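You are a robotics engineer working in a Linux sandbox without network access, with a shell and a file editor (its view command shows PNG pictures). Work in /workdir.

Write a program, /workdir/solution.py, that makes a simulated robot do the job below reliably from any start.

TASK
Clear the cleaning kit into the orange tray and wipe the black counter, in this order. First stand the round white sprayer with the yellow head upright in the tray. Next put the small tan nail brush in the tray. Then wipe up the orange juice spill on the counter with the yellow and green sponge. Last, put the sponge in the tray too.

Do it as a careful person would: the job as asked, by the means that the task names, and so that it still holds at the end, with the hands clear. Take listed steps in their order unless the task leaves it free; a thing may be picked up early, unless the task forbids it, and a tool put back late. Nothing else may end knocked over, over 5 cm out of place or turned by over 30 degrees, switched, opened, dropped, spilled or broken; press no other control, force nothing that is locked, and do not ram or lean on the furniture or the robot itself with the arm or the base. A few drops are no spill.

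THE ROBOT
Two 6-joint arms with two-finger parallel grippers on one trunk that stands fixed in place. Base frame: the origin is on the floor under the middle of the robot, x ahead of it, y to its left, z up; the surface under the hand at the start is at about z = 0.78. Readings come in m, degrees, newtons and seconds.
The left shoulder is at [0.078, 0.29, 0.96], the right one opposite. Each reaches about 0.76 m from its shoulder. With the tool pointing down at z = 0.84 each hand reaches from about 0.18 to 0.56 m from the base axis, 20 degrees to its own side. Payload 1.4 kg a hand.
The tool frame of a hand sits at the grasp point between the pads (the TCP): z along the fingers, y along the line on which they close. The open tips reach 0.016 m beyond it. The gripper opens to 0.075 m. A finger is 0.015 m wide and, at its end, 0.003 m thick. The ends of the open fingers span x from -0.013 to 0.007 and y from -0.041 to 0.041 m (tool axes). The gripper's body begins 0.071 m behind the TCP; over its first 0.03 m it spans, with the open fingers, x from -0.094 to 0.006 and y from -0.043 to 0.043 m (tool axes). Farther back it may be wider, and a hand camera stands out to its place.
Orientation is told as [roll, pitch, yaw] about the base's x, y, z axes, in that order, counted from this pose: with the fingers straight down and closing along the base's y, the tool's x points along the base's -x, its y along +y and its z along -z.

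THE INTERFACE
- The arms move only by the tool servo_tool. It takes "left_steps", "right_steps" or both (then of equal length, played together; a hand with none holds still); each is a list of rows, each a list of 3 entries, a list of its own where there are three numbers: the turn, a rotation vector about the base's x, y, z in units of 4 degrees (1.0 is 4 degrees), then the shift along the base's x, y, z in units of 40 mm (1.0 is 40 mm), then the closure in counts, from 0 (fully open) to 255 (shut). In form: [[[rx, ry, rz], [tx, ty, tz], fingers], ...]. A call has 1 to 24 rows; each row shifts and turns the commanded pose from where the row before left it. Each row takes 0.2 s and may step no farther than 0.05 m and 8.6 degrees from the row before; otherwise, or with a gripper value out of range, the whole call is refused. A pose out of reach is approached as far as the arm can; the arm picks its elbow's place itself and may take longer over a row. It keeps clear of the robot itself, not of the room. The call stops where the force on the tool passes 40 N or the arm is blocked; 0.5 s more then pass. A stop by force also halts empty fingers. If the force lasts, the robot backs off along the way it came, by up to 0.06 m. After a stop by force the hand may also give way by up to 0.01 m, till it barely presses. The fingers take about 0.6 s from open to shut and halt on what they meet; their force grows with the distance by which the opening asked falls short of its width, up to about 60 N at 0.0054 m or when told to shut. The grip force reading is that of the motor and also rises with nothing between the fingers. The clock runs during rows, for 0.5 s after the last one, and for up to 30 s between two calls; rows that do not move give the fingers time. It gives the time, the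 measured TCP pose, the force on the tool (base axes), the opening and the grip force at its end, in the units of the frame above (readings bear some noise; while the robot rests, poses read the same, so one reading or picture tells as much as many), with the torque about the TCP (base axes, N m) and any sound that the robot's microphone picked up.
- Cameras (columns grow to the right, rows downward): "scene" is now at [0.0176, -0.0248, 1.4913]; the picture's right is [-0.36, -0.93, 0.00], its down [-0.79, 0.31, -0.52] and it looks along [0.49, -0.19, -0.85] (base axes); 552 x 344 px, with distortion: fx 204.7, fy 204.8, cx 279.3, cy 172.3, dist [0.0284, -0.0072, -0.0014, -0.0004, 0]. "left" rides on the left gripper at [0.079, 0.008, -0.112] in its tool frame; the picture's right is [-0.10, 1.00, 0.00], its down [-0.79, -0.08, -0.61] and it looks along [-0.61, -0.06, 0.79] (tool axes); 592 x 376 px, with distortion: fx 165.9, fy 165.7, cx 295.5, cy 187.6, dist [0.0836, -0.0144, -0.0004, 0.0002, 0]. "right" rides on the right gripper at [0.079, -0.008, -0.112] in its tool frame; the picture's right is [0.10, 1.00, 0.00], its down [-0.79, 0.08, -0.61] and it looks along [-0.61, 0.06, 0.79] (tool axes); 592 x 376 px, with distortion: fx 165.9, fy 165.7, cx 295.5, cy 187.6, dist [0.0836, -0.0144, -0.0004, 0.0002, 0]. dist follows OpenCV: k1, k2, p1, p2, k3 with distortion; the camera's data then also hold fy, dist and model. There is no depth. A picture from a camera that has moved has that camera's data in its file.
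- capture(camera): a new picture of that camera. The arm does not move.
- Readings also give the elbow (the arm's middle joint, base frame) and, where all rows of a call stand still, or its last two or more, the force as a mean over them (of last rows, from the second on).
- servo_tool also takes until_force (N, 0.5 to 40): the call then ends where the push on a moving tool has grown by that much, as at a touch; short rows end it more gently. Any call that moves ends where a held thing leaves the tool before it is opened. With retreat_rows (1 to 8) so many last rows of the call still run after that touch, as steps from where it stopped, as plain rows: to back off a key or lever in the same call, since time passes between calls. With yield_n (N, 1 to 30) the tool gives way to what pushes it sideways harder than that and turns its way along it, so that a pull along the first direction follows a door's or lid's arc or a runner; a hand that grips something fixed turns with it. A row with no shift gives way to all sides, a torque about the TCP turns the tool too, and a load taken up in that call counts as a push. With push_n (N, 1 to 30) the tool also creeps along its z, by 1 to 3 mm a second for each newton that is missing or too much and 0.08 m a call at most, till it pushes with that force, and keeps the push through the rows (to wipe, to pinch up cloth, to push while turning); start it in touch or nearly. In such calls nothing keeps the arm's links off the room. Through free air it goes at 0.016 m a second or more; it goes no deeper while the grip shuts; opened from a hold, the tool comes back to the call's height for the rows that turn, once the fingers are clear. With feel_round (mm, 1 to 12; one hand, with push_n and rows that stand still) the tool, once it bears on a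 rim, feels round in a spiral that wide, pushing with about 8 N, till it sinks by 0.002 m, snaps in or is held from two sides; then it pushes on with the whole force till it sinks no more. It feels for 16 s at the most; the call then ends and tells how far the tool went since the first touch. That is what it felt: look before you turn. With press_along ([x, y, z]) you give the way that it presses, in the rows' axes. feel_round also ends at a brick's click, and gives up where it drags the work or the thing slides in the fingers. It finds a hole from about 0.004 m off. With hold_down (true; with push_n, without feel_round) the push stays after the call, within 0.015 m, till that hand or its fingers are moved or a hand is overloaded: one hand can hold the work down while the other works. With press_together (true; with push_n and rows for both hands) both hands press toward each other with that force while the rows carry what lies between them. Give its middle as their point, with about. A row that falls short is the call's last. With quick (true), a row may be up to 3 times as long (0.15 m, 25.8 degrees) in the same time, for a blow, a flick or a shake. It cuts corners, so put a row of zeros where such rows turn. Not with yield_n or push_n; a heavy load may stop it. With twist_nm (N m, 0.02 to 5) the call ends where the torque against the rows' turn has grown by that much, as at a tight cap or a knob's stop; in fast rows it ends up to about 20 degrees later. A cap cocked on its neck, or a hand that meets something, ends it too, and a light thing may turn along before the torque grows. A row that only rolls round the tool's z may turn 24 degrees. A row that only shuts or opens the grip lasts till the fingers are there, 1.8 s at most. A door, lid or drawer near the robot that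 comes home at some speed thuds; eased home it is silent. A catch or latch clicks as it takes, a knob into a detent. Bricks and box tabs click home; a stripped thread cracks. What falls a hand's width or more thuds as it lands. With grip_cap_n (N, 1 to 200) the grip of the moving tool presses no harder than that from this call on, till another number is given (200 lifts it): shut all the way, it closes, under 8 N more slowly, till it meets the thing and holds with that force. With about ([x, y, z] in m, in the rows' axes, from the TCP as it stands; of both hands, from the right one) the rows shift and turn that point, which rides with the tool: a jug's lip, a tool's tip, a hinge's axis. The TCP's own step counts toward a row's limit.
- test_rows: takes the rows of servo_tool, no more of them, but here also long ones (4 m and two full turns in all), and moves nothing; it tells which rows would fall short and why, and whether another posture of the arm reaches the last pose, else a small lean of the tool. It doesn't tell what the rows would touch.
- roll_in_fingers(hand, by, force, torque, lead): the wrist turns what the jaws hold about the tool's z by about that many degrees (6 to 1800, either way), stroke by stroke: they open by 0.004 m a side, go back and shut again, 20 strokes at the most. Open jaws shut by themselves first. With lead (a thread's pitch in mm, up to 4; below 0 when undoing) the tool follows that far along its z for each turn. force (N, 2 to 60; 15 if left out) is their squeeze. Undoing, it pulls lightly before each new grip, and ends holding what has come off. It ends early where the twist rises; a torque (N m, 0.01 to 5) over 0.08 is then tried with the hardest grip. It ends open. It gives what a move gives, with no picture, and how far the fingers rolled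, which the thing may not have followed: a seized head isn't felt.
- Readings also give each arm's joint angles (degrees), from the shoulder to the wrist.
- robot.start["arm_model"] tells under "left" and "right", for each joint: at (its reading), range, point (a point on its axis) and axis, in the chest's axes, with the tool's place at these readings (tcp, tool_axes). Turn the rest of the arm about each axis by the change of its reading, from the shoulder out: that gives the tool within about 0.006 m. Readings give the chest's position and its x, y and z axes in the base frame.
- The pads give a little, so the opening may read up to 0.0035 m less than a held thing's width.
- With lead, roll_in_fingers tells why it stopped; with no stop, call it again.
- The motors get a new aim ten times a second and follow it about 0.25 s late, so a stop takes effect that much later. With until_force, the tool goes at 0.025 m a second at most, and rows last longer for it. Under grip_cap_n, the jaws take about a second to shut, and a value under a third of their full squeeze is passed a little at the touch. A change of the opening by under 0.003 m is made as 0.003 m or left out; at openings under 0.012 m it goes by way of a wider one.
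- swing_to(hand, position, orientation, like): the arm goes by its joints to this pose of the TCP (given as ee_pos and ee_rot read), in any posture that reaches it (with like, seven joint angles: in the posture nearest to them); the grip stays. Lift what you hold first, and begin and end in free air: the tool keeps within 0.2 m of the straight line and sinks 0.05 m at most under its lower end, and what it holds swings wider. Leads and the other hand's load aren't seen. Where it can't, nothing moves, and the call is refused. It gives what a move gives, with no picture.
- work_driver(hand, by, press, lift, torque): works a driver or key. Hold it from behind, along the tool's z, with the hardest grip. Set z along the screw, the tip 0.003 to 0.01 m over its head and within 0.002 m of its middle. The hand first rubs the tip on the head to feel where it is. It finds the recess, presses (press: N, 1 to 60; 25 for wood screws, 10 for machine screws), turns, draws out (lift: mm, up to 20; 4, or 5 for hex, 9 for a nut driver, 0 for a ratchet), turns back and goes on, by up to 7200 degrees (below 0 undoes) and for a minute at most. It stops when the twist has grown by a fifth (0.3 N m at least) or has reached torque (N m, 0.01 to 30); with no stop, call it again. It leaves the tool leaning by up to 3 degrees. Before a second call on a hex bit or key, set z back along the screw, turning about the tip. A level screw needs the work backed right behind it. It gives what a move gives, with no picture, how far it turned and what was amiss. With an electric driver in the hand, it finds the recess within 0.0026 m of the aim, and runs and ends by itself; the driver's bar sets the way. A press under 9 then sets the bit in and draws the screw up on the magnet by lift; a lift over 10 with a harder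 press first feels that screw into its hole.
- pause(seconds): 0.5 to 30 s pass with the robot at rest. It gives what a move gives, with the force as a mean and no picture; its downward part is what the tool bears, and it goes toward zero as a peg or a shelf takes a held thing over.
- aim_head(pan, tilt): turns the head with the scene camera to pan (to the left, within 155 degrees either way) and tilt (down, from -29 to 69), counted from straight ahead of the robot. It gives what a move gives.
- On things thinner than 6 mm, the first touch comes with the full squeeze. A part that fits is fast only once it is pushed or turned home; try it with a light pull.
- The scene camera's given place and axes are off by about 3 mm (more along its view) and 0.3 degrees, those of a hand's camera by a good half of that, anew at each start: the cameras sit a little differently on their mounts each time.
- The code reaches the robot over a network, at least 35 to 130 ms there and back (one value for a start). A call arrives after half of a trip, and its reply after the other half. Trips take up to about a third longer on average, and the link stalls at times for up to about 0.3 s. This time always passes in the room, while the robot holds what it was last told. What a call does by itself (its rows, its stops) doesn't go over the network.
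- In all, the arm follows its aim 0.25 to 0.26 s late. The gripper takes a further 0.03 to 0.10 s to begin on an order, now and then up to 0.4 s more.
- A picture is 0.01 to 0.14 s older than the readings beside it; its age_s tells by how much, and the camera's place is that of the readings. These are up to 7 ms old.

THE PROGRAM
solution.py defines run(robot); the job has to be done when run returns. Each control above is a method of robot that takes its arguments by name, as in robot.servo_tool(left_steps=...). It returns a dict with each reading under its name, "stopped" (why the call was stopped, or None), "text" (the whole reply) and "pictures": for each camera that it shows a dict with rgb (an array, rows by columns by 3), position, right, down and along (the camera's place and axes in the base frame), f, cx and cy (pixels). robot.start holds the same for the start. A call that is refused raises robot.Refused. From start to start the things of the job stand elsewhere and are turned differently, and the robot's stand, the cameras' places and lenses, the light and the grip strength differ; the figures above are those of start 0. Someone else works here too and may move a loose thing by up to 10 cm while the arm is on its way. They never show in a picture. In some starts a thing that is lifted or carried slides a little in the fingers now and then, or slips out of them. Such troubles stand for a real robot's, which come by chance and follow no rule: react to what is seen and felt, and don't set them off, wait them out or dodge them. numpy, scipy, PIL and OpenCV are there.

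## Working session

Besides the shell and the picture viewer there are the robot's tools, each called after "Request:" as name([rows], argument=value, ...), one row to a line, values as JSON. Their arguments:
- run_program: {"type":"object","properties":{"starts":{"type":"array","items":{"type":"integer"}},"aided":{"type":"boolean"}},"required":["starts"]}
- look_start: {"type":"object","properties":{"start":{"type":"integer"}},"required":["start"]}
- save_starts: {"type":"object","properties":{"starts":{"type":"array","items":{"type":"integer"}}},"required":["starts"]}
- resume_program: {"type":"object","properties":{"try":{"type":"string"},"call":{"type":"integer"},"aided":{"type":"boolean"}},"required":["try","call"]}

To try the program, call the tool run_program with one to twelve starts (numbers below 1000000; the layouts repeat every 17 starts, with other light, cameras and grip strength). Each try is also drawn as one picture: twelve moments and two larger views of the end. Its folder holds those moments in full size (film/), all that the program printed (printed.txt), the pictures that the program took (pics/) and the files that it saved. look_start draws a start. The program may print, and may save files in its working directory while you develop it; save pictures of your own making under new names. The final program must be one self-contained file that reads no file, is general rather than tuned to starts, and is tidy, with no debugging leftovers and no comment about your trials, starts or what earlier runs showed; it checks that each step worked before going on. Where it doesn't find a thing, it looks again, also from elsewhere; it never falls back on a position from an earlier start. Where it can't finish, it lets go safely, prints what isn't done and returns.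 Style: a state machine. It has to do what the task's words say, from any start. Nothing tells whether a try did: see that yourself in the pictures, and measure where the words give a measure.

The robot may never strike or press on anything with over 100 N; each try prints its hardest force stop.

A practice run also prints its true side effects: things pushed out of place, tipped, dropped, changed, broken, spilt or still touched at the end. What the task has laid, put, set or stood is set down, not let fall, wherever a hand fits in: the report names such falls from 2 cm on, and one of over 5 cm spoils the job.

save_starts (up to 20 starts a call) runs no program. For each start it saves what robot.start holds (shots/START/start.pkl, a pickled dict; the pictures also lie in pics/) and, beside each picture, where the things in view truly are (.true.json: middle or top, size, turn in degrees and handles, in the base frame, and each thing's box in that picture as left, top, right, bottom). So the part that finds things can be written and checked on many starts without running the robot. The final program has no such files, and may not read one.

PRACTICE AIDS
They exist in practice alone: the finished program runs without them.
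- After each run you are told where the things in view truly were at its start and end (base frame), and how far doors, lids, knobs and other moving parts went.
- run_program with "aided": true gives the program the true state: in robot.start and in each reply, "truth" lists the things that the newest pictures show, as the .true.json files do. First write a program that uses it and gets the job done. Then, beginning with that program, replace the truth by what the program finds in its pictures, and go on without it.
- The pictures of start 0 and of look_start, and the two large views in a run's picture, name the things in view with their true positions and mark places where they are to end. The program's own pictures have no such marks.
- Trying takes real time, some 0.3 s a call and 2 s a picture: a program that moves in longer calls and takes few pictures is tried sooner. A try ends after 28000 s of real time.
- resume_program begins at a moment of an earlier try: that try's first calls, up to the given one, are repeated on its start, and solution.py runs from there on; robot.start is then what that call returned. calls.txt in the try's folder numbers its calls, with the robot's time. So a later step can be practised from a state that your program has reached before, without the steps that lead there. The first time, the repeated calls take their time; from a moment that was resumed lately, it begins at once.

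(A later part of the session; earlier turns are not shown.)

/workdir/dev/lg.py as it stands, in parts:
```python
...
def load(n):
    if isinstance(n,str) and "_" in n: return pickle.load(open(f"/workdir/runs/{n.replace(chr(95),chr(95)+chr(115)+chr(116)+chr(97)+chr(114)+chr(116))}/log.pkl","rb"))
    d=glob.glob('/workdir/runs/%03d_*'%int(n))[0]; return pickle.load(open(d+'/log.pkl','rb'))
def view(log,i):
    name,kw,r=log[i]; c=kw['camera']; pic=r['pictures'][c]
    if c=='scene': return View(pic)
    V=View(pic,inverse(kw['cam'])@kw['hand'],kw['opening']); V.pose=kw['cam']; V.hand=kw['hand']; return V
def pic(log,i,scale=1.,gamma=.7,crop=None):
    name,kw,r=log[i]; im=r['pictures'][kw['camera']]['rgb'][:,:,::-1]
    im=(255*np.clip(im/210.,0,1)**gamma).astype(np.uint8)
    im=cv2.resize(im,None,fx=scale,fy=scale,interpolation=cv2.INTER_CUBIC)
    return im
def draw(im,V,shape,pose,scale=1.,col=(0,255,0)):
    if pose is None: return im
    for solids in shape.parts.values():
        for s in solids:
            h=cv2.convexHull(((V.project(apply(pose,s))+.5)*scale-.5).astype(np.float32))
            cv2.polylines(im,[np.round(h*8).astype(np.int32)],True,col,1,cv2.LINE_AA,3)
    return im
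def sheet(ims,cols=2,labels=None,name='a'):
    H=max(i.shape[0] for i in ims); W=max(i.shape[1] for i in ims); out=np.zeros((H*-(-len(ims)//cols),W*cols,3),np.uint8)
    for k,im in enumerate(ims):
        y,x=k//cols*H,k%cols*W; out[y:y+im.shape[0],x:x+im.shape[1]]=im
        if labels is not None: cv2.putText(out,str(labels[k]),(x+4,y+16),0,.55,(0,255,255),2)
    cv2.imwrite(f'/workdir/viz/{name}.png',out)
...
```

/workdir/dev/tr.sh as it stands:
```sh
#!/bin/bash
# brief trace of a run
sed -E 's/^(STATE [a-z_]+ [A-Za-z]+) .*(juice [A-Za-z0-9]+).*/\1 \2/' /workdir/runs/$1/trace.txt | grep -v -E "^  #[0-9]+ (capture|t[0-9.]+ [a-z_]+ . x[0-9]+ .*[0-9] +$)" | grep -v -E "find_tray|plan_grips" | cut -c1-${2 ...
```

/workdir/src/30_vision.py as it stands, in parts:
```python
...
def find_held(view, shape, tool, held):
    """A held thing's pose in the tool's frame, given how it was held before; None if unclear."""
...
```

View /workdir/viz/a.png

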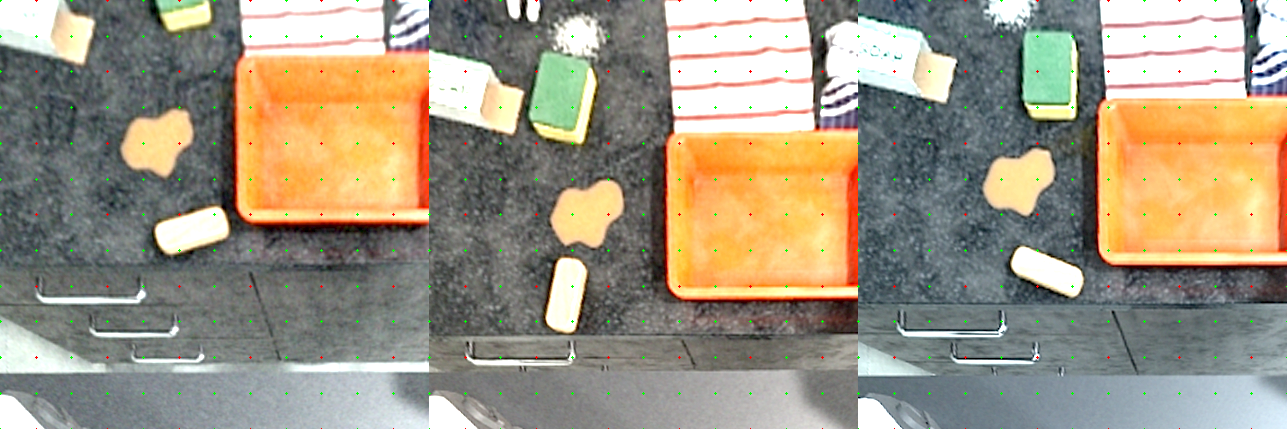

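```bash
cd /workdir && bash dev/tr.sh 034_start75013 170 | sed -n '/STATE stow Sprayer/,/STATE survey/p'; grep -n "find_held" -B1 runs/034_start75013/trace.txt | grep capture; cat > dev/t57.py <<'E'
import sys; sys.path.insert(0,'/workdir/dev')
from lg import *
log=load(sys.argv[1]); ims=[]
for i in map(int,sys.argv[2:]):
    V=view(log,i); held=log[i][1]['held']; h=find_held(V,Sprayer,V.hand,held)
    im=draw(pic(log,i,1.5),V,Sprayer,V.hand@held,1.5,(0,0,255)); ims.append(draw(im,V,Sprayer,None if h is None else V.hand@h,1.5)[:,230:680])
sheet(ims,3,sys.argv[2:])
E
```

```text
STATE stow Sprayer juice 750
    plan_spot (0.402 -0.006 0.784 y46 t0)
    find_held (array([-0.0388, -0.1564, -0.7697]), array([-0.0015,  0.0002,  0.0009]))
  #31 t45.1 servo r x7  [0.4099, -0.0117, 0.974] [2.1, -25.5, 39.8] [4.4, 4.3, 0.5] 0.0192 59.8   err 3.9 -3.1 2.9
    find_held (array([2.4958, 3.5117, 1.2299]), array([ 0.0163,  0.0008, -0.0133]))
  #33 t46.9 servo r x4  [0.4192, 0.0029, 0.9564] [4.7, -22.8, 39.9] [-6.7, -4.2, -5.6] 0.0192 60.5   err -0.4 -0.2 -3.6
    find_held (array([-2.5071, -3.6721, -0.8839]), array([-0.0165, -0.0011,  0.0134]))
  #35 t48.4 servo r x2  [0.4102, -0.0091, 0.9627] [3.1, -25.6, 39.9] [9.0, 6.8, 1.0] 0.0192 60.2   err 1.3 -1.2 2.6
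  #36 t49.8 servo r x4  [0.4098, -0.0066, 0.9534] [2.5, -27.0, 40.3] [8.8, 4.5, 1.4] 0.0192 59.5   err -3.9 1.3 -3.6
  #38 t53.7 servo r x6  [0.3724, -0.0452, 0.9755] [2.7, -27.9, 40.4] [3.8, 2.4, 2.1] 0.0503 0.0   err -5.5 0.6 -1.9
STATE survey Sprayer juice 750
41-  #27 capture right
46-  #29 capture right
51-  #32 capture right
54-  #34 capture right
```

```bash
cd /workdir; wc -l src/*; cat src/60_job.py
```

```text
  163 src/10_geometry.py
  175 src/20_shapes.py
  497 src/30_vision.py
  226 src/40_arm.py
  267 src/50_plans.py
  388 src/60_job.py
 1716 total


# ---------------------------------------------------------------- the job

def unhindered(stopped):
    if stopped:
        raise Setback(stopped)


class Job:
    """The state machine: each state is a method that returns the next one.

    Each thing in turn:    survey -> choose -> calibrate (once an arm) -> reach -> grasp -> stow -> survey
    With the sponge:       grasp -> wipe <-> inspect -> stow
    A thing is not seen:   survey -> search -> choose or survey
    It lies badly:         reach -> nudge -> survey, or grasp -> set_aside -> survey
    After a setback:       recover -> set_aside or survey
    At the end:            finish, or give_up

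    A step counts as done only when the next survey sees its result.
    """

    HEAD_POSES = ((0, 55), (25, 55), (-25, 55), (0, 42), (0, 66))   # pan and tilt
    PATIENCE = 12   # tries at one step
    MOST_WIPES, MOST_SEARCHES, MOST_NUDGES = 7, 3, 3

    def __init__(self, robot):
        self.robot = robot
        self.troubles = Setback, robot.Refused, ValueError, cv2.error   # the last two from a fit that fails
        self.arms = Arm(robot, "right"), Arm(robot, "left")
        self.head = None
        self.things, self.spill, self.clutter = {}, None, None
        self.arm = self.kind = self.shape = self.grip = self.aim = self.fallen = None
        self.tries, self.wipes, self.searches, self.nudges = Counter(), 0, 0, 0

    def run(self):
        state, setbacks = self.survey, 0
        while state is not None:
            try:
                state = state()
            except self.troubles as setback:
                print(f"Setback in {state.__name__}: {setback}")
                setbacks += 1
                state = self.recover if setbacks < 2 * self.PATIENCE else self.give_up

    # What is known.

    def stowed(self, shape):
        return shape in self.things and in_tray(self.things[shape], self.things[Tray])

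    def put_away(self, kind):
        """A thing that has slipped from the fingers into the tray still has to be set down there."""
        return self.stowed(kind) and kind is not self.fallen

    def as_it_lies(self, kind):
        return next((shape for shape in self.things if issubclass(shape, kind)), None)

    def wiped(self):
        return self.spill is not None and len(self.spill.juice) == 0

    def steps_left(self):
        """The steps that are not done, in their order, each with the thing that it takes."""
        steps = (("stand the sprayer in the tray", Sprayer, self.put_away(Sprayer)),
                 ("put the nail brush in the tray", Brush, self.put_away(Brush)),
                 ("wipe up the juice", Sponge, self.wiped()),
                 ("put the sponge in the tray", Sponge, self.put_away(Sponge)))
        return [(words, shape) for words, shape, done in steps if not done]

    def sees_enough(self):
        """Whether all is done, or all that the next step takes has been found."""
        return all(self.as_it_lies(kind) and (kind is not Sponge or self.spill)
                   for _, kind in self.steps_left()[:1])

    def note(self, shape, pose):
        self.things[shape] = standing(pose, COUNTER + Tray.floor * in_tray(pose, self.things[Tray]))

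    # Looking.

    def scene(self, head=HEAD_POSES[0]):
        if head != self.head:
            self.robot.aim_head(pan=head[0], tilt=head[1])
            self.head = head
        return View(self.robot.capture(camera="scene")["pictures"]["scene"])

    def take_stock(self, view):
        """Add what a view shows to the things that are known."""
        tray = self.things[Tray] if Tray in self.things else find_tray(view)
        if tray is None:
            return
        self.things[Tray] = standing(tray)
        for kind in (Sprayer, Brush, Sponge):
            found = None if self.as_it_lies(kind) else find_either_way(view, kind, tray)
            if found and view.looks_down_on(found[1]):
                self.note(*found)

    def take_stock_of_spill(self, view):
        if self.wipes == 0:
            spill = Spill.find(view, self.things)
            if spill is not None:
                self.spill, self.clutter = spill, Clutter(view, self.things, spill)
        elif self.stowed(Sponge):
            self.spill.look_again(view, self.things, self.clutter)

    def look_closely(self):
        """The wanted thing's pose as the hand's camera sees it, height included."""
        view, last = self.arm.look(), self.things[self.shape]
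        found = find_either_way(view, self.kind, self.things[Tray], last)
        if found is None:
            raise Setback(f"the {self.kind.name} is not where it was")
        del self.things[self.shape]
        self.shape, pose = found
        pose = aligned(pose, last) if self.shape.symmetric else pose
        self.note(self.shape, pose)
        return standing(pose, pose[2, 3])

    def check_load(self):
        """See that the hand still holds its load, and how; returns the hand's view."""
        arm = self.arm
        if not arm.holds():
            raise Setback(f"the {arm.load.name} is not in the hand")
        view = arm.look()
        held = find_held(view, arm.load, arm.pose, arm.held) if arm.load is Sprayer else None
        if held is not None:
            arm.held = held
        return view

    def tray_has_moved(self):
        """Look at the tray past the arm; if it has been moved, what is in it has moved along."""
        last = self.things[Tray]
        tray = find_tray(self.scene(), last)
        if tray is None or not differ(last, aligned(tray, last), 0.012, 4):
            return False
        for shape in [Tray] + [shape for shape in (Sprayer, Brush, Sponge) if self.stowed(shape)]:
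            self.things[shape] = aligned(tray, last) @ inverse(last) @ self.things[shape]
        return True

    # Moving.

    def obstacles(self):
        return self.things if self.clutter is None else {**self.things, self.clutter: np.eye(4)}

    def travel(self, arm, goal, lowest=0.0):
        unhindered(arm.follow(plan_route(arm, goal, without(self.obstacles(), arm.load), lowest)))

    def park(self, arm):
        goal = shift([0.25, -0.46 * arm.sign, 1.03]) @ tool_turn(-40.0 * arm.sign, 12.0)
        if np.linalg.norm(place_of(goal - arm.pose)) > 0.05:
            self.travel(arm, goal, 0.0 if Sprayer in self.things else HIGH)

    def set_down(self, spot):
        """From above a spot, lower the load onto it, let go and draw the hand back."""
        arm, shape = self.arm, self.arm.load
        for height in (0.025, 0.012):
            unhindered(arm.move(raised(spot @ inverse(arm.held), height), 0.008))
            self.check_load()
        # From here on, a stop by force means that the load has touched down.
        tool = spot @ inverse(arm.held)
        stopped = arm.settle(raised(tool, 0.012)) or arm.move(raised(tool, -0.005), 0.004)
        if not arm.holds():
            raise Setback(stopped or f"the {shape.name} is not in the hand")
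        rest, arm.load, self.things[shape] = arm.pose, None, spot
        if shape is Sponge:
            self.shed_sponge(rest)
        else:
            arm.set_fingers(shape.release_opening)
        unhindered(arm.move(rest @ shape.approach))

    def shed_sponge(self, rest):
        """Open the fingers and see that the sponge stays behind, as it may cling to one of them."""
        arm, spot = self.arm, self.things[Sponge]
        for _ in range(3):
            arm.set_fingers(Sponge.size[1])
            arm.set_fingers(Sponge.release_opening, 2)
            unhindered(arm.move(rest @ shift(0.8 * place_of(Sponge.approach))))
            if sponge_lies_flat(arm.look(), spot):
                return
            unhindered(arm.move(rest))
            arm.set_fingers(0.8 * Sponge.size[1])
        raise Setback("the sponge clings to the fingers")

    # The states.

    def survey(self):
        """With the hands out of the way, see from the head how things stand."""
        for arm in self.arms:
            self.park(arm)
        self.things = {}
        for head in self.HEAD_POSES:
            view = self.scene(head)
            self.take_stock(view)
            self.take_stock_of_spill(view)
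            if self.sees_enough():
                return self.choose
        return self.search

    def search(self):
        """Look with the hands' cameras for what the head does not see."""
        for arm in self.arms if Tray in self.things else ():
            places = place_of(self.things[Tray]), place_of(arm.base) + 0.45 * X
            for tool in [tool for place in places for tool in plan_views(arm, place, self.things)]:
                if not self.sees_enough():
                    self.travel(arm, raised(tool, 0.03), HIGH)
                    self.take_stock(arm.look())
            self.park(arm)
        if self.sees_enough():
            return self.choose
        self.searches += 1
        return self.survey if self.searches < self.MOST_SEARCHES else self.give_up

    def choose(self):
        """Choose the next step and the arm for it."""
        if not self.steps_left():
            return self.finish
        step, self.kind = self.steps_left()[0]
        self.shape = self.as_it_lies(self.kind)
        self.tries[step] += 1
        able = [arm for arm in self.arms if plan_grips(arm, self.shape, self.things)]
        out_of_tries = self.tries[step] > self.PATIENCE
        if self.fallen is self.kind and self.stowed(self.kind) and (out_of_tries or not able):
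            self.fallen = None
            return self.survey
        if out_of_tries:
            return self.give_up
        place = place_of(self.things[self.shape])
        self.arm = min(able or self.arms, key=lambda arm: np.linalg.norm(place - place_of(arm.base)))
        return self.reach if self.arm.calibrated else self.calibrate

    def calibrate(self):
        """Find the arm's errors by looking at the tray from several sides."""
        arm, sightings = self.arm, []
        for tool in plan_views(arm, place_of(self.things[Tray]), self.things):
            self.travel(arm, tool)
            view = arm.look()
            sightings.extend((view, arm.read_pose, view.outline(patch))
                             for patch in blobs(view.mask("orange"), 500)[:1])
        if self.tray_has_moved():
            raise Setback("the tray has been moved")
        if not sightings or not arm.calibrate(sightings, self.things[Tray]):
            raise Setback(f"the {arm.side} hand's camera does not see the tray as it should")
        return self.reach

    def reach(self):
        """Bring the open hand to where it has the thing in close view."""
        arm = self.arm
        for _ in range(4):
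            shape = self.shape
            arm.set_fingers(shape.approach_opening, 1)
            grips, expected = plan_grips(arm, shape, self.things), self.things[shape]
            unsure = not grips or (self.nudges < self.MOST_NUDGES and is_unsure(arm, expected, grips[0]))
            if unsure and shape is not Sprayer and plan_nudge(arm, shape, expected, self.obstacles()):
                return self.nudge
            if not grips:
                raise Setback(f"the {shape.name} is out of reach")
            self.grip = grips[0]
            self.travel(arm, raised(expected @ self.grip @ shape.approach, shape.headroom))
            self.aim = self.look_closely()
            if self.shape is shape and not differ(expected, self.aim, 0.025, 15):
                return self.grasp
        raise Setback(f"the {shape.name} does not stay in its place")

    def nudge(self):
        """Push a block with the fingertips to where it is easier to take."""
        arm, shape = self.arm, self.shape
        self.nudges += 1
        arm.set_fingers(Gripper.for_nudging)
        self.travel(arm, plan_nudge(arm, shape, self.things[shape], self.obstacles())[0] @ shape.approach)
        pose = self.look_closely()
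        stroke = plan_nudge(arm, self.shape, pose, self.obstacles())
        if stroke is None:
            raise Setback(f"the fingers cannot get behind the {shape.name}")
        start, end = stroke
        unhindered(arm.move(start @ shape.approach) or arm.move(start, 0.008) or arm.move(end, 0.006))
        clear = between(end, start, 0.015)[0]
        unhindered(arm.move(clear) or arm.move(raised(clear, 0.06)))
        del self.things[self.shape]
        return self.survey

    def grasp(self):
        """Close in on the thing, looking on the way, take it and lift it."""
        arm, shape = self.arm, self.shape
        for share in (1.0, 0.55) if shape.headroom else (0.55,):
            unhindered(arm.settle(self.aim @ self.grip @ shift(share * place_of(shape.approach))))
            last, self.aim = self.aim, self.look_closely()
            if self.shape is not shape or differ(last, self.aim, 0.015, 20):
                raise Setback(f"the {shape.name} has been moved")
        tool = self.aim @ self.grip
        unhindered(arm.creep(tool @ shift(0.45 * place_of(shape.approach)), tool))
        arm.set_fingers(shape.grip_opening, 6)
        if not arm.holds():
            raise Setback(f"the fingers have missed the {shape.name}")
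        tool = inverse(self.aim) @ arm.pose
        centred = about(Z, -wrap(yaw_of(tool), 180)) @ shift(-Y * tool[1, 3]) @ tool
        arm.load, arm.held = shape, inverse(centred)
        unhindered(arm.move(raised(arm.pose, 0.025), 0.008))
        self.check_load()
        if differ(centred, inverse(arm.held), 0.008, 10):
            raise Setback(f"the {shape.name} has slid in the fingers")
        if shape.tumbled or (shape is Sponge and is_awkward(self.grip)):
            return self.set_aside
        return self.wipe if shape is Sponge and not self.wiped() else self.stow

    def set_aside(self):
        """Set the load down on the counter, to turn it over or to take it with a better grip."""
        arm = self.arm
        spot = plan_counter_spot(arm, self.aim, self.things, self.clutter, self.spill)
        self.travel(arm, raised(spot @ inverse(arm.held), 0.03))
        self.set_down(spot)
        return self.survey

    def wipe(self):
        """Rub the sponge to and fro over the juice, harder each time that some is left."""
        arm, depth = self.arm, 0.008 + 0.003 * min(self.wipes, 3)
        self.wipes += 1
        strokes = plan_strokes(arm, self.spill.juice, self.things, self.clutter)
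        if not strokes:
            raise Setback("the sponge cannot get at the juice")
        for ends in strokes:
            tools = ends @ inverse(arm.held)
            near, far = tools[np.argsort(np.linalg.norm(place_of(tools - arm.pose), axis=-1))]
            start = between(near, far, 0.02)[0]
            self.travel(arm, raised(start, 0.025))
            path = [arm.pose]
            for station in (start, far, near, between(near, far, 0.06)[0]):
                path.extend(between(path[-1], raised(station, -depth), 0.015))
            path.extend(between(path[-1], raised(path[-1], 0.03 + depth), 0.01))
            unhindered(arm.follow(path[1:]))
            self.check_load()
        return self.inspect

    def inspect(self):
        """Hold the sponge aside and see whether any juice is left."""
        arm, eye = self.arm, place_of(self.scene().pose)
        self.travel(arm, plan_lookout(arm, eye, self.spill, self.things, self.clutter))
        things = {**self.things, Sponge: arm.pose @ arm.held}
        self.spill.look_again(self.scene(), things, self.clutter, for_drops=self.wipes < 3)
        return self.stow if self.wiped() or self.wipes >= self.MOST_WIPES else self.wipe

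    def stow(self):
        """Carry the load to a free spot in the tray and set it down there."""
        arm, shape = self.arm, self.arm.load
        for _ in range(4):
            held, spot = arm.held, plan_spot(arm, shape, arm.held, self.things)
            if spot is None:
                raise Setback(f"held like this, the {shape.name} finds no room in the tray")
            self.travel(arm, raised(spot @ inverse(held), OVER_RIM))
            self.check_load()
            if not self.tray_has_moved() and not differ(inverse(held), inverse(arm.held), 0.008, 6):
                self.fallen = None
                self.set_down(spot)
                return self.survey
        raise Setback(f"the {shape.name} does not stay as it is held")

    def recover(self):
        """Get the hand free and empty."""
        arm = self.arm
        if arm is None:
            return self.survey
        if arm.load and arm.holds():
            return self.set_aside
        if arm.load:
            self.things.pop(arm.load, None)
            self.fallen, arm.load = self.kind, None
        if arm.pose[2, 3] < 1.0:
            arm.set_fingers(self.kind.release_opening)
            arm.move(arm.pose_for(arm.nearest(arm.pose @ self.kind.approach)))
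        return self.survey

    def give_up(self):
        """Lower what is still held till it rests, let go, and tell what is not done."""
        for arm in self.arms:
            try:
                if arm.load and arm.holds():
                    underside = apply(arm.pose @ arm.held, arm.load.skin())[:, 2].min()
                    arm.move(raised(arm.pose, COUNTER - underside), until_force=8)
                    arm.set_fingers(arm.load.release_opening)
                    arm.move(arm.pose @ arm.load.approach)
                arm.load = None
                self.park(arm)
            except self.troubles as setback:
                print(f"The {arm.side} hand stays where it is: {setback}")
        print("Not done:", "; ".join(words for words, _ in self.steps_left()))

    def finish(self):
        print("Done: the counter is wiped and the kit is in the tray.")


def run(robot):
    Job(robot).run()
```

```bash
cd /workdir; cat src/50_plans.py; cat src/40_arm.py
```

```text
# ---------------------------------------------------------------- plans
# "things" maps each shape that stands on the counter or in the tray to its pose.

STAND = (-0.3, -0.5, 0.0), (0.162, 0.5, 0.86)   # a box round the robot's own stand
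OVER_RIM = 0.08     # a lift that takes a thing clear over the tray's rim
HIGH = 1.04         # a height at which the hand passes over the sprayer
QUARTER_TURN = 72   # a roll from which a block settles onto its next face


def clearance(points, things):
    """For each set of points, its least distance from the things and from the robot's stand."""
    gaps = [shape.distance(apply(inverse(pose), points)) for shape, pose in things.items()]
    return np.min([box_distance(points, *STAND), *gaps], 0).min(-1)


def without(things, *shapes):
    return {shape: pose for shape, pose in things.items() if shape not in shapes}


def joints_above(arm, tool, height, toward):
    """The tool raised to a height and, as far as its reach demands, turned like another pose."""
    rotvec = np.outer(np.linspace(0, 1, 6), difference(tool, toward)[0])
    poses = displaced(tool, rotvec, Z * max(0.0, height - tool[2, 3]))
    return arm.nearest(poses[np.argmax(np.minimum(arm.margin(poses), 2.0))], 1.0)


def plan_route(arm, goal, things, lowest=0.0):
    """The lowest way to a tool pose that keeps the hand and its load well clear of everything."""
    start, best, best_room = arm.pose, None, -np.inf
    for height in [lowest] + [h for h in np.arange(0.86, 1.13, 0.02) if h > lowest]:
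        stations = [arm.joints_for(start), joints_above(arm, start, height, goal),
                    joints_above(arm, goal, height, start), arm.nearest(goal, 1.0)]
        joints = []
        for first, last in zip(stations, stations[1:]):
            length = np.linalg.norm(place_of(arm.pose_for(last) - arm.pose_for(first)))
            count = int(np.ceil(max(np.abs(last - first).max() / 6.5, length / 0.028) - 0.1))
            joints.extend(np.linspace(first, last, count + 1)[1:])
        path = arm.pose_for(np.array(joints + [stations[-1]]))
        tools = np.concatenate([[start], path])
        points = arm.skin(tools, arm.opening)
        if arm.load:
            points = np.concatenate([points, apply(tools @ arm.held, arm.load.skin())], -2)
        gaps = np.minimum(clearance(points, things), points[..., 2].min(-1) - COUNTER)
        from_ends = [np.linalg.norm(points[..., :2] - points[k, :, :2], axis=-1).max(-1) for k in (0, -1)]
        wanted = np.minimum(gaps[0] + 0.25 * from_ends[0], gaps[-1] + 0.25 * from_ends[1]) - 0.004
        room = (gaps - np.minimum(wanted, 0.028)).min()
        if room >= 0:
            return path
        if room > best_room and gaps[1:].min() > min(0.01, gaps[0]):
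            best, best_room = path, room
    if best is None:
        raise Setback(f"the {arm.side} hand finds no free way")
    return best


def grips_of(shape):
    """The tool poses that take a thing, in its frame, and how awkward each is."""
    if shape is Sprayer:
        heading, skew, lean = grid((0, 180), range(-30, 31, 5), range(15, 50, 5))
        return (shift([0, 0, 0.17]) @ tool_turn(heading + skew, lean),
                abs(lean - 30) + 1.5 * abs(skew) + heading / 6)
    heading, lean, roll, back = grid((0, 180), range(-20, 55, 5), range(-15, 16, 3), (0, 0.01, 0.02))
    tools = tool_turn(0.0, lean, roll)
    lowest = apply(tools, Gripper.fingers(shape.size[1]))[..., 2].min(-1)
    height = shape.fingertips_at - lowest - 0.0003 * abs(roll)
    ahead = -back - 0.008 * np.sin(np.radians(lean))
    return (upright(0, 0, 0, heading) @ upright(ahead, 0, height, 0) @ tools,
            abs(lean - shape.best_lean) + 4 * abs(roll) + 1200 * back)


def is_awkward(grip):
    """Whether a block is taken too much aslant to be wiped with or set into the tray."""
    return abs(grip[0, 2]) > np.sin(np.radians(31)) or abs(grip[1, 2]) > np.sin(np.radians(7))


def is_unsure(arm, pose, grip):
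    """Whether a grip on a block at that pose is likely to miss it or to tip it."""
    return arm.strain(pose @ grip) > 10 or abs(grip[1, 2]) > np.sin(np.radians(7))


def plan_grips(arm, shape, things):
    """The grips with which the arm can take a thing where it lies, best first."""
    grips, cost = grips_of(shape)
    tools = things[shape] @ grips
    margin = np.min([arm.margin(pose) for pose in (
        tools, tools @ shape.approach, raised(tools, 0.02))], 0)
    cost = cost + np.maximum(10 - margin, 0) + 1.5 * arm.strain(tools)
    grips, tools, cost = grips[margin > 2], tools[margin > 2], cost[margin > 2]
    points = arm.skin(tools, shape.approach_opening)
    room = np.minimum(clearance(points, without(things, shape)),
                      apply(tools, Gripper.body(0))[..., 2].min(-1) - COUNTER - 0.01)
    cost = cost + 3000 * np.maximum(0.012 - room, 0)
    return [grips[k] for k in np.argsort(cost) if room[k] > 0.003]


def plan_nudge(arm, shape, pose, obstacles):
    """Two tool poses between which the fingertips draw the nearer end of a block toward the arm.

    None if the block points at the arm already, or if the fingers cannot get behind it.
    """
    way = -about(Z, arm.bearing(place_of(pose)))[:3, 0]
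    along, across = way @ pose[:3, :2]
    contact = place_of(pose @ shift([0.026 * np.sign(along), -shape.size[1] / 2 * np.sign(across), 0.011]))
    aside, lean, run_up = grid(range(-45, 46, 15), range(0, 55, 5), (0.02, 0.03, 0.04, 0.05))
    touch = shift(contact) @ tool_turn(arm.bearing(contact) + aside, lean) @ shift([0, 0, -0.016])
    starts, ends = shift(-np.outer(run_up, way)) @ touch, shift(0.035 * way) @ touch
    margin = np.min([arm.margin(tool) for tool in (starts, ends, starts @ shape.approach)], 0)
    room = np.minimum(clearance(arm.skin(starts, Gripper.for_nudging), obstacles),
                      clearance(arm.skin(ends, Gripper.for_nudging), without(obstacles, shape)))
    cost = lean + 0.5 * abs(aside) + 300 * run_up + arm.strain(starts) + 3000 * np.maximum(0.01 - room, 0)
    usable = np.flatnonzero((margin > 3) & (room > 0.002))
    if abs(across) < 0.55 or len(usable) == 0:
        return None
    best = usable[np.argmin(cost[usable])]
    return starts[best], ends[best]


def plan_spots(arm, shape, held, things):
    """Poses in the tray for a thing held like that, and how much room each leaves round it."""
    x, y, yaw = grid(np.arange(-0.09, 0.091, 0.005), np.arange(-0.06, 0.061, 0.005), range(0, 360, 15))
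    spots, others = things[Tray] @ upright(x, y, Tray.floor, yaw), without(things, shape)
    tools = spots @ inverse(held)
    spots = spots[np.minimum(arm.margin(tools), arm.margin(raised(tools, OVER_RIM))) > 3]
    for points in (shape.skin()[::10], shape.skin()):
        room = clearance(apply(spots, points), others)
        spots, room = spots[room > -shape.give], room[room > -shape.give]
    tools = spots @ inverse(held)
    hand = np.min([clearance(arm.skin(raised(tools, height), shape.width), others)
                   for height in (0, OVER_RIM / 2)], 0)
    # The fingers open slowly and may brush against what stands beside them.
    opened = clearance(apply(tools, Gripper.fingers(shape.release_opening)), others) + 0.005
    hand = np.minimum(hand, opened)
    return spots[hand > 0.001], np.minimum(room, hand)[hand > 0.001]


def plan_spot(arm, shape, held, things):
    """Where in the tray to set a held thing down; None if there is no room for it."""
    spots, room = plan_spots(arm, shape, held, things)
    if len(spots) == 0:
        return None
    tools = spots @ inverse(held)
    score = -0.00002 * np.abs(arm.joints_for(tools)[:, 5]) - 0.0002 * arm.strain(tools)
    if shape is Sprayer:
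        from_left_arm = np.linalg.norm(place_of(spots)[:, :2] - [0.06, 0.3], axis=1)
        score = 5 * score + np.minimum(room, 0.010) + 0.2 * from_left_arm
    elif shape is Brush and Sponge in things and not in_tray(things[Sponge], things[Tray]):
        left = room_for_sponge(arm, spots, things)
        score += np.minimum(room + 0.003, left) + 0.1 * (room + left)
    else:
        score += room
    return spots[np.argmax(score)]


def room_for_sponge(arm, brush_spots, things):
    """For each spot of the brush, the most room that the sponge would still find."""
    grip = shift([0, 0, 0.025]) @ tool_turn(0.0, 20.0)
    spots, room = plan_spots(arm, Sponge, inverse(grip), without(things, Brush))
    points = np.vstack([Sponge.skin()[1::2], apply(grip, Gripper.fingers(Sponge.size[1])[:36:3])])
    best, to_brush = np.full(len(brush_spots), -0.02), inverse(brush_spots)
    for k in np.argsort(-room)[:400:2]:
        gaps = Brush.distance(apply(to_brush @ spots[k], points)).min(-1)
        best = np.maximum(best, np.minimum(gaps, room[k]))
    return best


def plan_views(arm, middle, things):
    """Tool poses from which the hand's camera looks down on a place from different sides."""
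    views = []
    for aside in (45, 0, -45):
        heading = arm.bearing(middle) + aside * arm.sign
        height, lean = grid((0.99, 1.02, 1.05), (10, 15, 20, 25, 30, 35, 40))
        back = np.multiply.outer((height - 0.84) * np.tan(np.radians(lean)) + 0.01, X)
        tools = upright(*middle[:2], height, heading) @ shift(-back) @ tool_turn(0.0, lean)
        usable = (arm.margin(tools) > 6) & (clearance(arm.skin(tools, Gripper.widest), things) > 0.04)
        views.extend(tools[usable][:1])
    return views


def plan_counter_spot(arm, near, things, clutter, spill):
    """The nearest free place on the counter to set the load down and take it again with a good grip.

    A block that has tumbled is set on its edge, so that it comes to lie a quarter turn further.
    """
    shape = arm.load
    posture = shape.rolled(QUARTER_TURN) if shape.tumbled else np.eye(4)
    hold = posture @ inverse(arm.held)
    x, y, yaw = grid(np.arange(-0.2, 0.21, 0.02), np.arange(-0.24, 0.25, 0.02), range(0, 360, 15))
    spots = upright(near[0, 3] + x, near[1, 3] + y, COUNTER, yaw_of(near) + yaw)
    grips, cost = grips_of(shape)
    easy = grips[np.argmin(cost)]
    reached = np.all([(arm.margin(spots @ tool) > 4) & arm.clears_trunk(spots @ tool)
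                      for grip in (hold, easy) for tool in (grip, grip @ shape.approach)], 0)
    reached &= place_of(spots)[:, 0] > min(near[0, 3], things[Tray][0, 3]) - 0.001
    cost = np.hypot(x, y) + 0.0003 * abs(wrap(yaw)) + 0.01 * arm.strain(spots @ easy)
    spots, cost = spots[reached], cost[reached]
    points = np.concatenate([apply(spots, shape.skin())] + [
        arm.skin(spots @ grip, shape.approach_opening) for grip in (hold, easy)], -2)
    room = clearance(points, without(things, shape))
    spots, cost, points, room = (array[room > 0.008] for array in (spots, cost, points, room))
    if len(spots) == 0:
        raise Setback(f"there is no place to set the {shape.name} down")
    if spill is not None:
        room = np.minimum(room, clutter.distance(points).min(-1))
        room = np.minimum(room, shape.distance(apply(inverse(spots), spill.outset[::5])).min(-1))
    return spots[np.argmin(cost + 10 * np.maximum(0.02 - room, 0))] @ posture


def plan_strokes(arm, juice, things, clutter):
    """Strokes of the held sponge, across its length, that cover the juice; each as its two ends."""
    half_lane, overrun = 0.03, 0.035
    yaw, aside = grid(range(0, 360, 15), np.arange(-0.06, 0.061, 0.01))
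    lanes = upright(*juice.mean(0), yaw) @ upright(aside, 0, 0, 0)
    stations = np.arange(-0.12, 0.121, 0.01)
    poses = lanes[:, None] @ upright(0, stations, 0, 0)
    tools = poses @ inverse(arm.held)
    free = np.minimum(arm.margin(tools), arm.margin(raised(tools, 0.03))) > 4
    sponge = np.vstack([Sponge.skin(), Sponge.skin() + 0.02 * Z])
    points = np.concatenate([apply(poses[free], sponge), arm.skin(tools[free], arm.opening)[:, ::3]], -2)
    crowded = np.zeros(free.shape, bool)
    crowded[free] = clutter.distance(points).min(-1) < 0.008
    free[free] = clearance(points, without(things, Sponge)) > 0.008
    local = apply(inverse(lanes), juice)
    left, strokes, last_yaw = np.ones(len(juice), bool), [], yaw_of(arm.pose @ arm.held)
    while left.any() and len(strokes) < 4:
        options = []
        for k, usable in itertools.product(range(len(lanes)), (free & ~crowded, free)):
            across, along = np.abs(local[k, :, 0]), local[k, :, 1]
            inside = left & (across < half_lane)
            if not inside.any():
                continue
            wanted = (stations > along[inside].min() - overrun) & (stations < along[inside].max() + overrun)
            run = max(np.split(np.arange(len(stations)), np.flatnonzero(np.diff(usable[k] & wanted)) + 1),
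                      key=lambda part: (usable[k] & wanted)[part].sum())
            if len(run) < 5 or not (usable[k] & wanted)[run].all():
                continue
            wiped = inside & (along > stations[run[0]]) & (along < stations[run[-1]])
            score = (wiped.sum() / left.sum() + 0.3 * len(run) / wanted.sum() - 0.15 * crowded[k, run].sum()
                     - 0.001 * abs(wrap(yaw[k] - last_yaw)) - 2 * across[inside].mean())
            options.append((score, k, run, wiped))
        if not options:
            break
        _, k, run, wiped = max(options, key=lambda option: option[0])
        if not wiped.any():
            break
        strokes.append(poses[k, run[[0, -1]]])
        left, last_yaw = left & ~wiped, yaw[k]
    return strokes


def plan_lookout(arm, eye, spill, things, clutter):
    """A tool pose, low over the counter, at which the arm does not hide the spill from the head."""
    middle, now = spill.outset.mean(0), arm.pose @ arm.held
    x, y, yaw = grid(np.arange(-0.04, 0.21, 0.02), np.arange(-0.2, 0.21, 0.02), range(-60, 61, 30))
    poses = upright(middle[0] + x, middle[1] + y, COUNTER + 0.05, yaw_of(now) + yaw)
    poses = poses[arm.margin(poses @ inverse(arm.held)) > 4]
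    tools = poses @ inverse(arm.held)
    points = np.concatenate([apply(poses, Sponge.skin()), arm.skin(tools, arm.opening)[:, ::3]], -2)
    room = np.minimum(clearance(points, without(things, Sponge)), clutter.distance(points).min(-1) + 0.005)
    gaps = []
    for solid, radius in ((points, 0.0), (arm.spine(tools), 0.05)):
        scale = (eye[2] - COUNTER) / (eye[2] - solid[..., 2:])
        shadow = eye + (solid - eye) * scale
        gaps.append((np.linalg.norm(shadow - middle, axis=-1) - radius * scale[..., 0]).min(-1))
    in_sight = np.min(gaps, 0) - np.linalg.norm(spill.outset - middle, axis=-1).max()
    score = (np.minimum(in_sight, 0.03) + 10 * np.minimum(room - 0.02, 0)
             - 0.05 * np.linalg.norm(place_of(poses - now), axis=-1))
    return tools[np.argmax(score)]


# ---------------------------------------------------------------- arms

class Arm:
    """One arm. Poses are the hand's true ones: the readings corrected by calibrate()."""

    SHOULDER, UPPER, FORE, KINK, WRIST = 0.02, 0.264, 0.25224, 13.76, 0.074
    TOOL = shift([0.044, 0, 0.1663])
    # Joint ranges; the elbow's ends short of being stretched.
    LOW = np.array([-148.0, -88, 26, -88, 2, -118])
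    HIGH = np.array([173.0, 118, 175, 88, 178, 118])
    # By how much friction makes each joint trail its command.
    LAG = np.array([0.17, 0.6, 0.3, 0.24, 0.25, 0.25])
    WRIST_MOTOR = apply(about(Y, -90), lathe((0.036, -0.03), (0.036, 0.03), (0.036, 0.076))[::2])

    def __init__(self, robot, side):
        self.robot, self.side = robot, side
        self.sign = 1 if side == "right" else -1
        self.base = shift(np.add(robot.start["chest position"], [0.06, -0.3 * self.sign, 0]))
        self.joint_error, self.base_error = np.zeros(6), np.zeros(3)
        self.lead, self.closure = np.zeros(6), 0
        self.load = self.held = None
        self.calibrated = False
        self.take_readings(robot.start)
        self.mount = inverse(self.read_pose) @ View(robot.start["pictures"][side]).pose

    def take_readings(self, reply):
        self.read_pose = shift(reply[self.side + "_ee_pos"])
        rotation = Rotation.from_euler("xyz", reply[self.side + "_ee_rot"], degrees=True)
        self.read_pose[:3, :3] = rotation.as_matrix() * [-1, 1, -1]
        self.opening = reply[self.side + "_opening"]
        self.grip_force = reply[self.side + "_grip_force"]

    def holds(self):
        return self.opening > 0.008 and self.grip_force > 2.0

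    # Kinematics of the ideal arm.

    def frames(self, joints):
        """Poses of the shoulder, the elbow, the forearm's end, the wrist's middle and the tool."""
        q = np.moveaxis(joints, -1, 0)
        chain = [self.base @ about(Z, self.sign * q[0]) @ shift(X * self.SHOULDER)]
        for angle, length in ((q[1], self.UPPER), (q[2] - self.KINK, self.FORE),
                              (q[3] + self.KINK, self.WRIST)):
            chain.append(chain[-1] @ about(Y, angle) @ shift(Z * length))
        hand = about(X, self.sign * (q[4] - 90)) @ about(Z, self.sign * q[5]) @ self.TOOL
        return chain + [chain[-1] @ hand]

    def solve(self, tool):
        """Joints for a tool pose; a pose out of reach gives joints out of range."""
        local = inverse(self.base) @ tool @ inverse(self.TOOL)
        azimuth = np.degrees(np.arctan2(local[..., 1, 3], local[..., 0, 3]))
        local = about(Z, -azimuth) @ local
        pitch = np.arctan2(local[..., 0, 2], local[..., 2, 2]) % (2 * np.pi)
        out = local[..., 0, 3] - self.WRIST * np.sin(pitch) - self.SHOULDER
        up = local[..., 2, 3] - self.WRIST * np.cos(pitch)
        bend = np.arccos(np.clip((out ** 2 + up ** 2 - self.UPPER ** 2 - self.FORE ** 2)
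                                 / (2 * self.UPPER * self.FORE), -1, 1))
        upper = np.arctan2(out, up) - np.arctan2(self.FORE * np.sin(bend),
                                                 self.UPPER + self.FORE * np.cos(bend))
        pitch, upper, bend = np.degrees([pitch, upper, bend])
        hand = about(Y, -pitch) @ local
        swing = np.degrees(np.arctan2(-hand[..., 1, 2], hand[..., 2, 2]))
        spin = np.degrees(np.arctan2(-hand[..., 0, 1], hand[..., 0, 0]))
        return np.stack([self.sign * azimuth, upper, bend + self.KINK, pitch - upper - bend - self.KINK,
                         90 + self.sign * swing, self.sign * spin], -1)

    # Kinematics of the real arm.

    def joints_for(self, tool):
        return self.solve(shift(-self.base_error) @ tool)

    def pose_for(self, joints):
        return shift(self.base_error) @ self.frames(joints)[-1]

    def joint_range(self):
        return self.LOW + np.maximum(self.joint_error, 0), self.HIGH + np.minimum(self.joint_error, 0)

    def margin(self, tool):
        """The least room that any joint has left at a tool pose; below zero it is out of reach."""
        joints, (low, high) = self.joints_for(tool), self.joint_range()
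        return np.minimum(joints - low, high - joints).min(-1)

    def strain(self, tool):
        """By how much the elbow is too straight at a tool pose to guide the hand precisely."""
        return np.maximum(54 - self.joints_for(tool)[..., 2] + self.joint_error[2], 0)

    def clears_trunk(self, tool):
        """Whether the forearm's end stays ahead of the robot's body, or above it."""
        end = place_of(self.frames(self.joints_for(tool))[2])
        return (end[..., 0] > 0.21) | (end[..., 2] > 1.0)

    def nearest(self, tool, spare=3.0):
        """The joints within range that come nearest to a tool pose."""
        low, high = self.joint_range()
        return np.clip(self.joints_for(tool), low + spare, high - spare)

    def bearing(self, point):
        offset = point - place_of(self.base)
        return np.degrees(np.arctan2(offset[..., 1], offset[..., 0]))

    @property
    def pose(self):
        return self.pose_for(self.solve(self.read_pose) + self.joint_error)

    def skin(self, tool, opening):
        """Points on the hand and the wrist."""
        wrist = shift(self.base_error) @ self.frames(self.joints_for(tool))[-2]
        return np.concatenate([apply(tool, np.vstack([Gripper.fingers(opening), Gripper.body(opening)])),
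                               apply(wrist, self.WRIST_MOTOR)], -2)

    def spine(self, tool):
        """Points along the middle of the arm and the hand."""
        chain = [place_of(frame) + self.base_error for frame in self.frames(self.joints_for(tool))]
        return np.stack([first + share * (last - first) for first, last in zip(chain, chain[1:])
                         for share in np.linspace(0.2, 1, 5)], -2)

    # Sight.

    def look(self):
        """A view from the hand's camera, with the camera where it truly is."""
        picture = self.robot.capture(camera=self.side)["pictures"][self.side]
        view = View(picture, inverse(self.mount), self.opening)
        self.read_pose = view.pose @ inverse(self.mount)
        view.pose = self.pose @ self.mount
        return view

    def calibrate(self, sightings, tray):
        """Fit the arm's errors to sightings of the tray, each (view, pose as read, outline rays).

        Returns whether the fit explains what was seen.
        """
        read = np.stack([sighting[1] for sighting in sightings])
        joints = self.solve(read)

        def errors(x):
            """The readings are off mainly in orientation, so the base makes up for the place."""
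            return x[:6], x[6:] + place_of(read - self.frames(joints + x[:6])[-1]).mean(0)

        def residuals(x):
            self.joint_error, self.base_error = errors(x)
            gaps = []
            for tool, (view, _, rays) in zip(self.pose_for(joints + x[:6]), sightings):
                view.pose = tool @ self.mount
                gaps.append(view.gaps(tray, Tray.parts["orange"], rays[::3]))
            return np.concatenate(gaps)

        robust_fit(residuals, (0.6, 0.6, 0.6, 3, 3, 3, 0.008, 0.008, 0.005), (25, 10, 4, 1.5))
        self.calibrated = np.mean([outline_found(view, Tray, tray, "orange", rays)
                                   for view, _, rays in sightings]) > 0.7
        if not self.calibrated:
            self.joint_error, self.base_error = np.zeros(6), np.zeros(3)
        return self.calibrated

    # Motion.

    def play(self, rows, **options):
        reply = self.robot.servo_tool(**{self.side + "_steps": rows}, **options)
        self.take_readings(reply)
        if reply["stopped"]:
            self.lead = np.zeros(6)
        return reply["stopped"]

    def play_through(self, aims, **options):
        """Go through joint readings; returns why it stopped, if so, and the readings left.

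        Each joint's command leads it by its lag. The rows count from where the hand is,
        so they also make up for what it missed before.
        """
        joints, leads = np.vstack([self.solve(self.read_pose), aims]), [self.lead]
        for aim, step in zip(aims, np.diff(joints, axis=0)):
            gain = np.interp(aim[2], (32, 48), (0, 7))   # a straight elbow's lag is erratic
            leads.append(np.clip(leads[-1] + gain * step, -self.LAG, self.LAG))
        commands, self.lead = self.frames(joints + leads)[-1], leads[-1]
        rows, aim_of_row = [], []
        for k, (rotvec, offset) in enumerate(map(difference, commands, commands[1:])):
            count = 1 + int(max(np.linalg.norm(rotvec) / 8.0, np.linalg.norm(offset) / 0.045))
            rows += [[(rotvec / count / 4).tolist(), (offset / count / 0.04).tolist(), self.closure]] * count
            aim_of_row += [k] * count
        for first in range(0, len(rows), 24):
            stopped = self.play(rows[first:first + 24], **options)
            if stopped:
                row = re.search(r"row (\d+)", stopped)
                return stopped, aims[aim_of_row[first:][:int(row[1]) if row else 1][-1]:]
        return None, []

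    def follow(self, path, **options):
        """Lead the hand along the poses, one a row; returns why it stopped early, if it did.

        A soft thing that gives in the fingers can be reported as lost; then the hand goes on.
        """
        aims = self.joints_for(np.asarray(path)) - self.joint_error
        for _ in range(6):
            stopped, aims = self.play_through(aims, **options)
            if not (stopped and "left the tool" in stopped and self.holds()):
                break
        return stopped

    def move(self, goal, step=0.012, **options):
        return self.follow(between(self.pose, goal, step, 4.0), **options)

    def settle(self, goal):
        """Close the gap that the soft joints leave, above all in the way that the fingers close."""
        for _ in range(3):
            rotvec, offset = difference(np.eye(4), inverse(goal) @ self.pose)
            if np.all(np.abs(offset) < (0.004, 0.002, 0.003)) and np.linalg.norm(rotvec) < 2:
                break
            stopped = self.move(goal)
            if stopped:
                return stopped
        return None

    def creep(self, start, goal):
        """Go along a straight way in short steps and get back onto it after each."""
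        for station in [start, *between(start, goal, 0.009)]:
            stopped = self.settle(station)
            if stopped:
                return stopped
        return None

    def set_fingers(self, opening, rows=4, **options):
        self.closure = int(np.clip(round(255 * (1 - opening / Gripper.widest)), 0, 255))
        return self.play([[[0, 0, 0], [0, 0, 0], self.closure]] * rows, **options)
```

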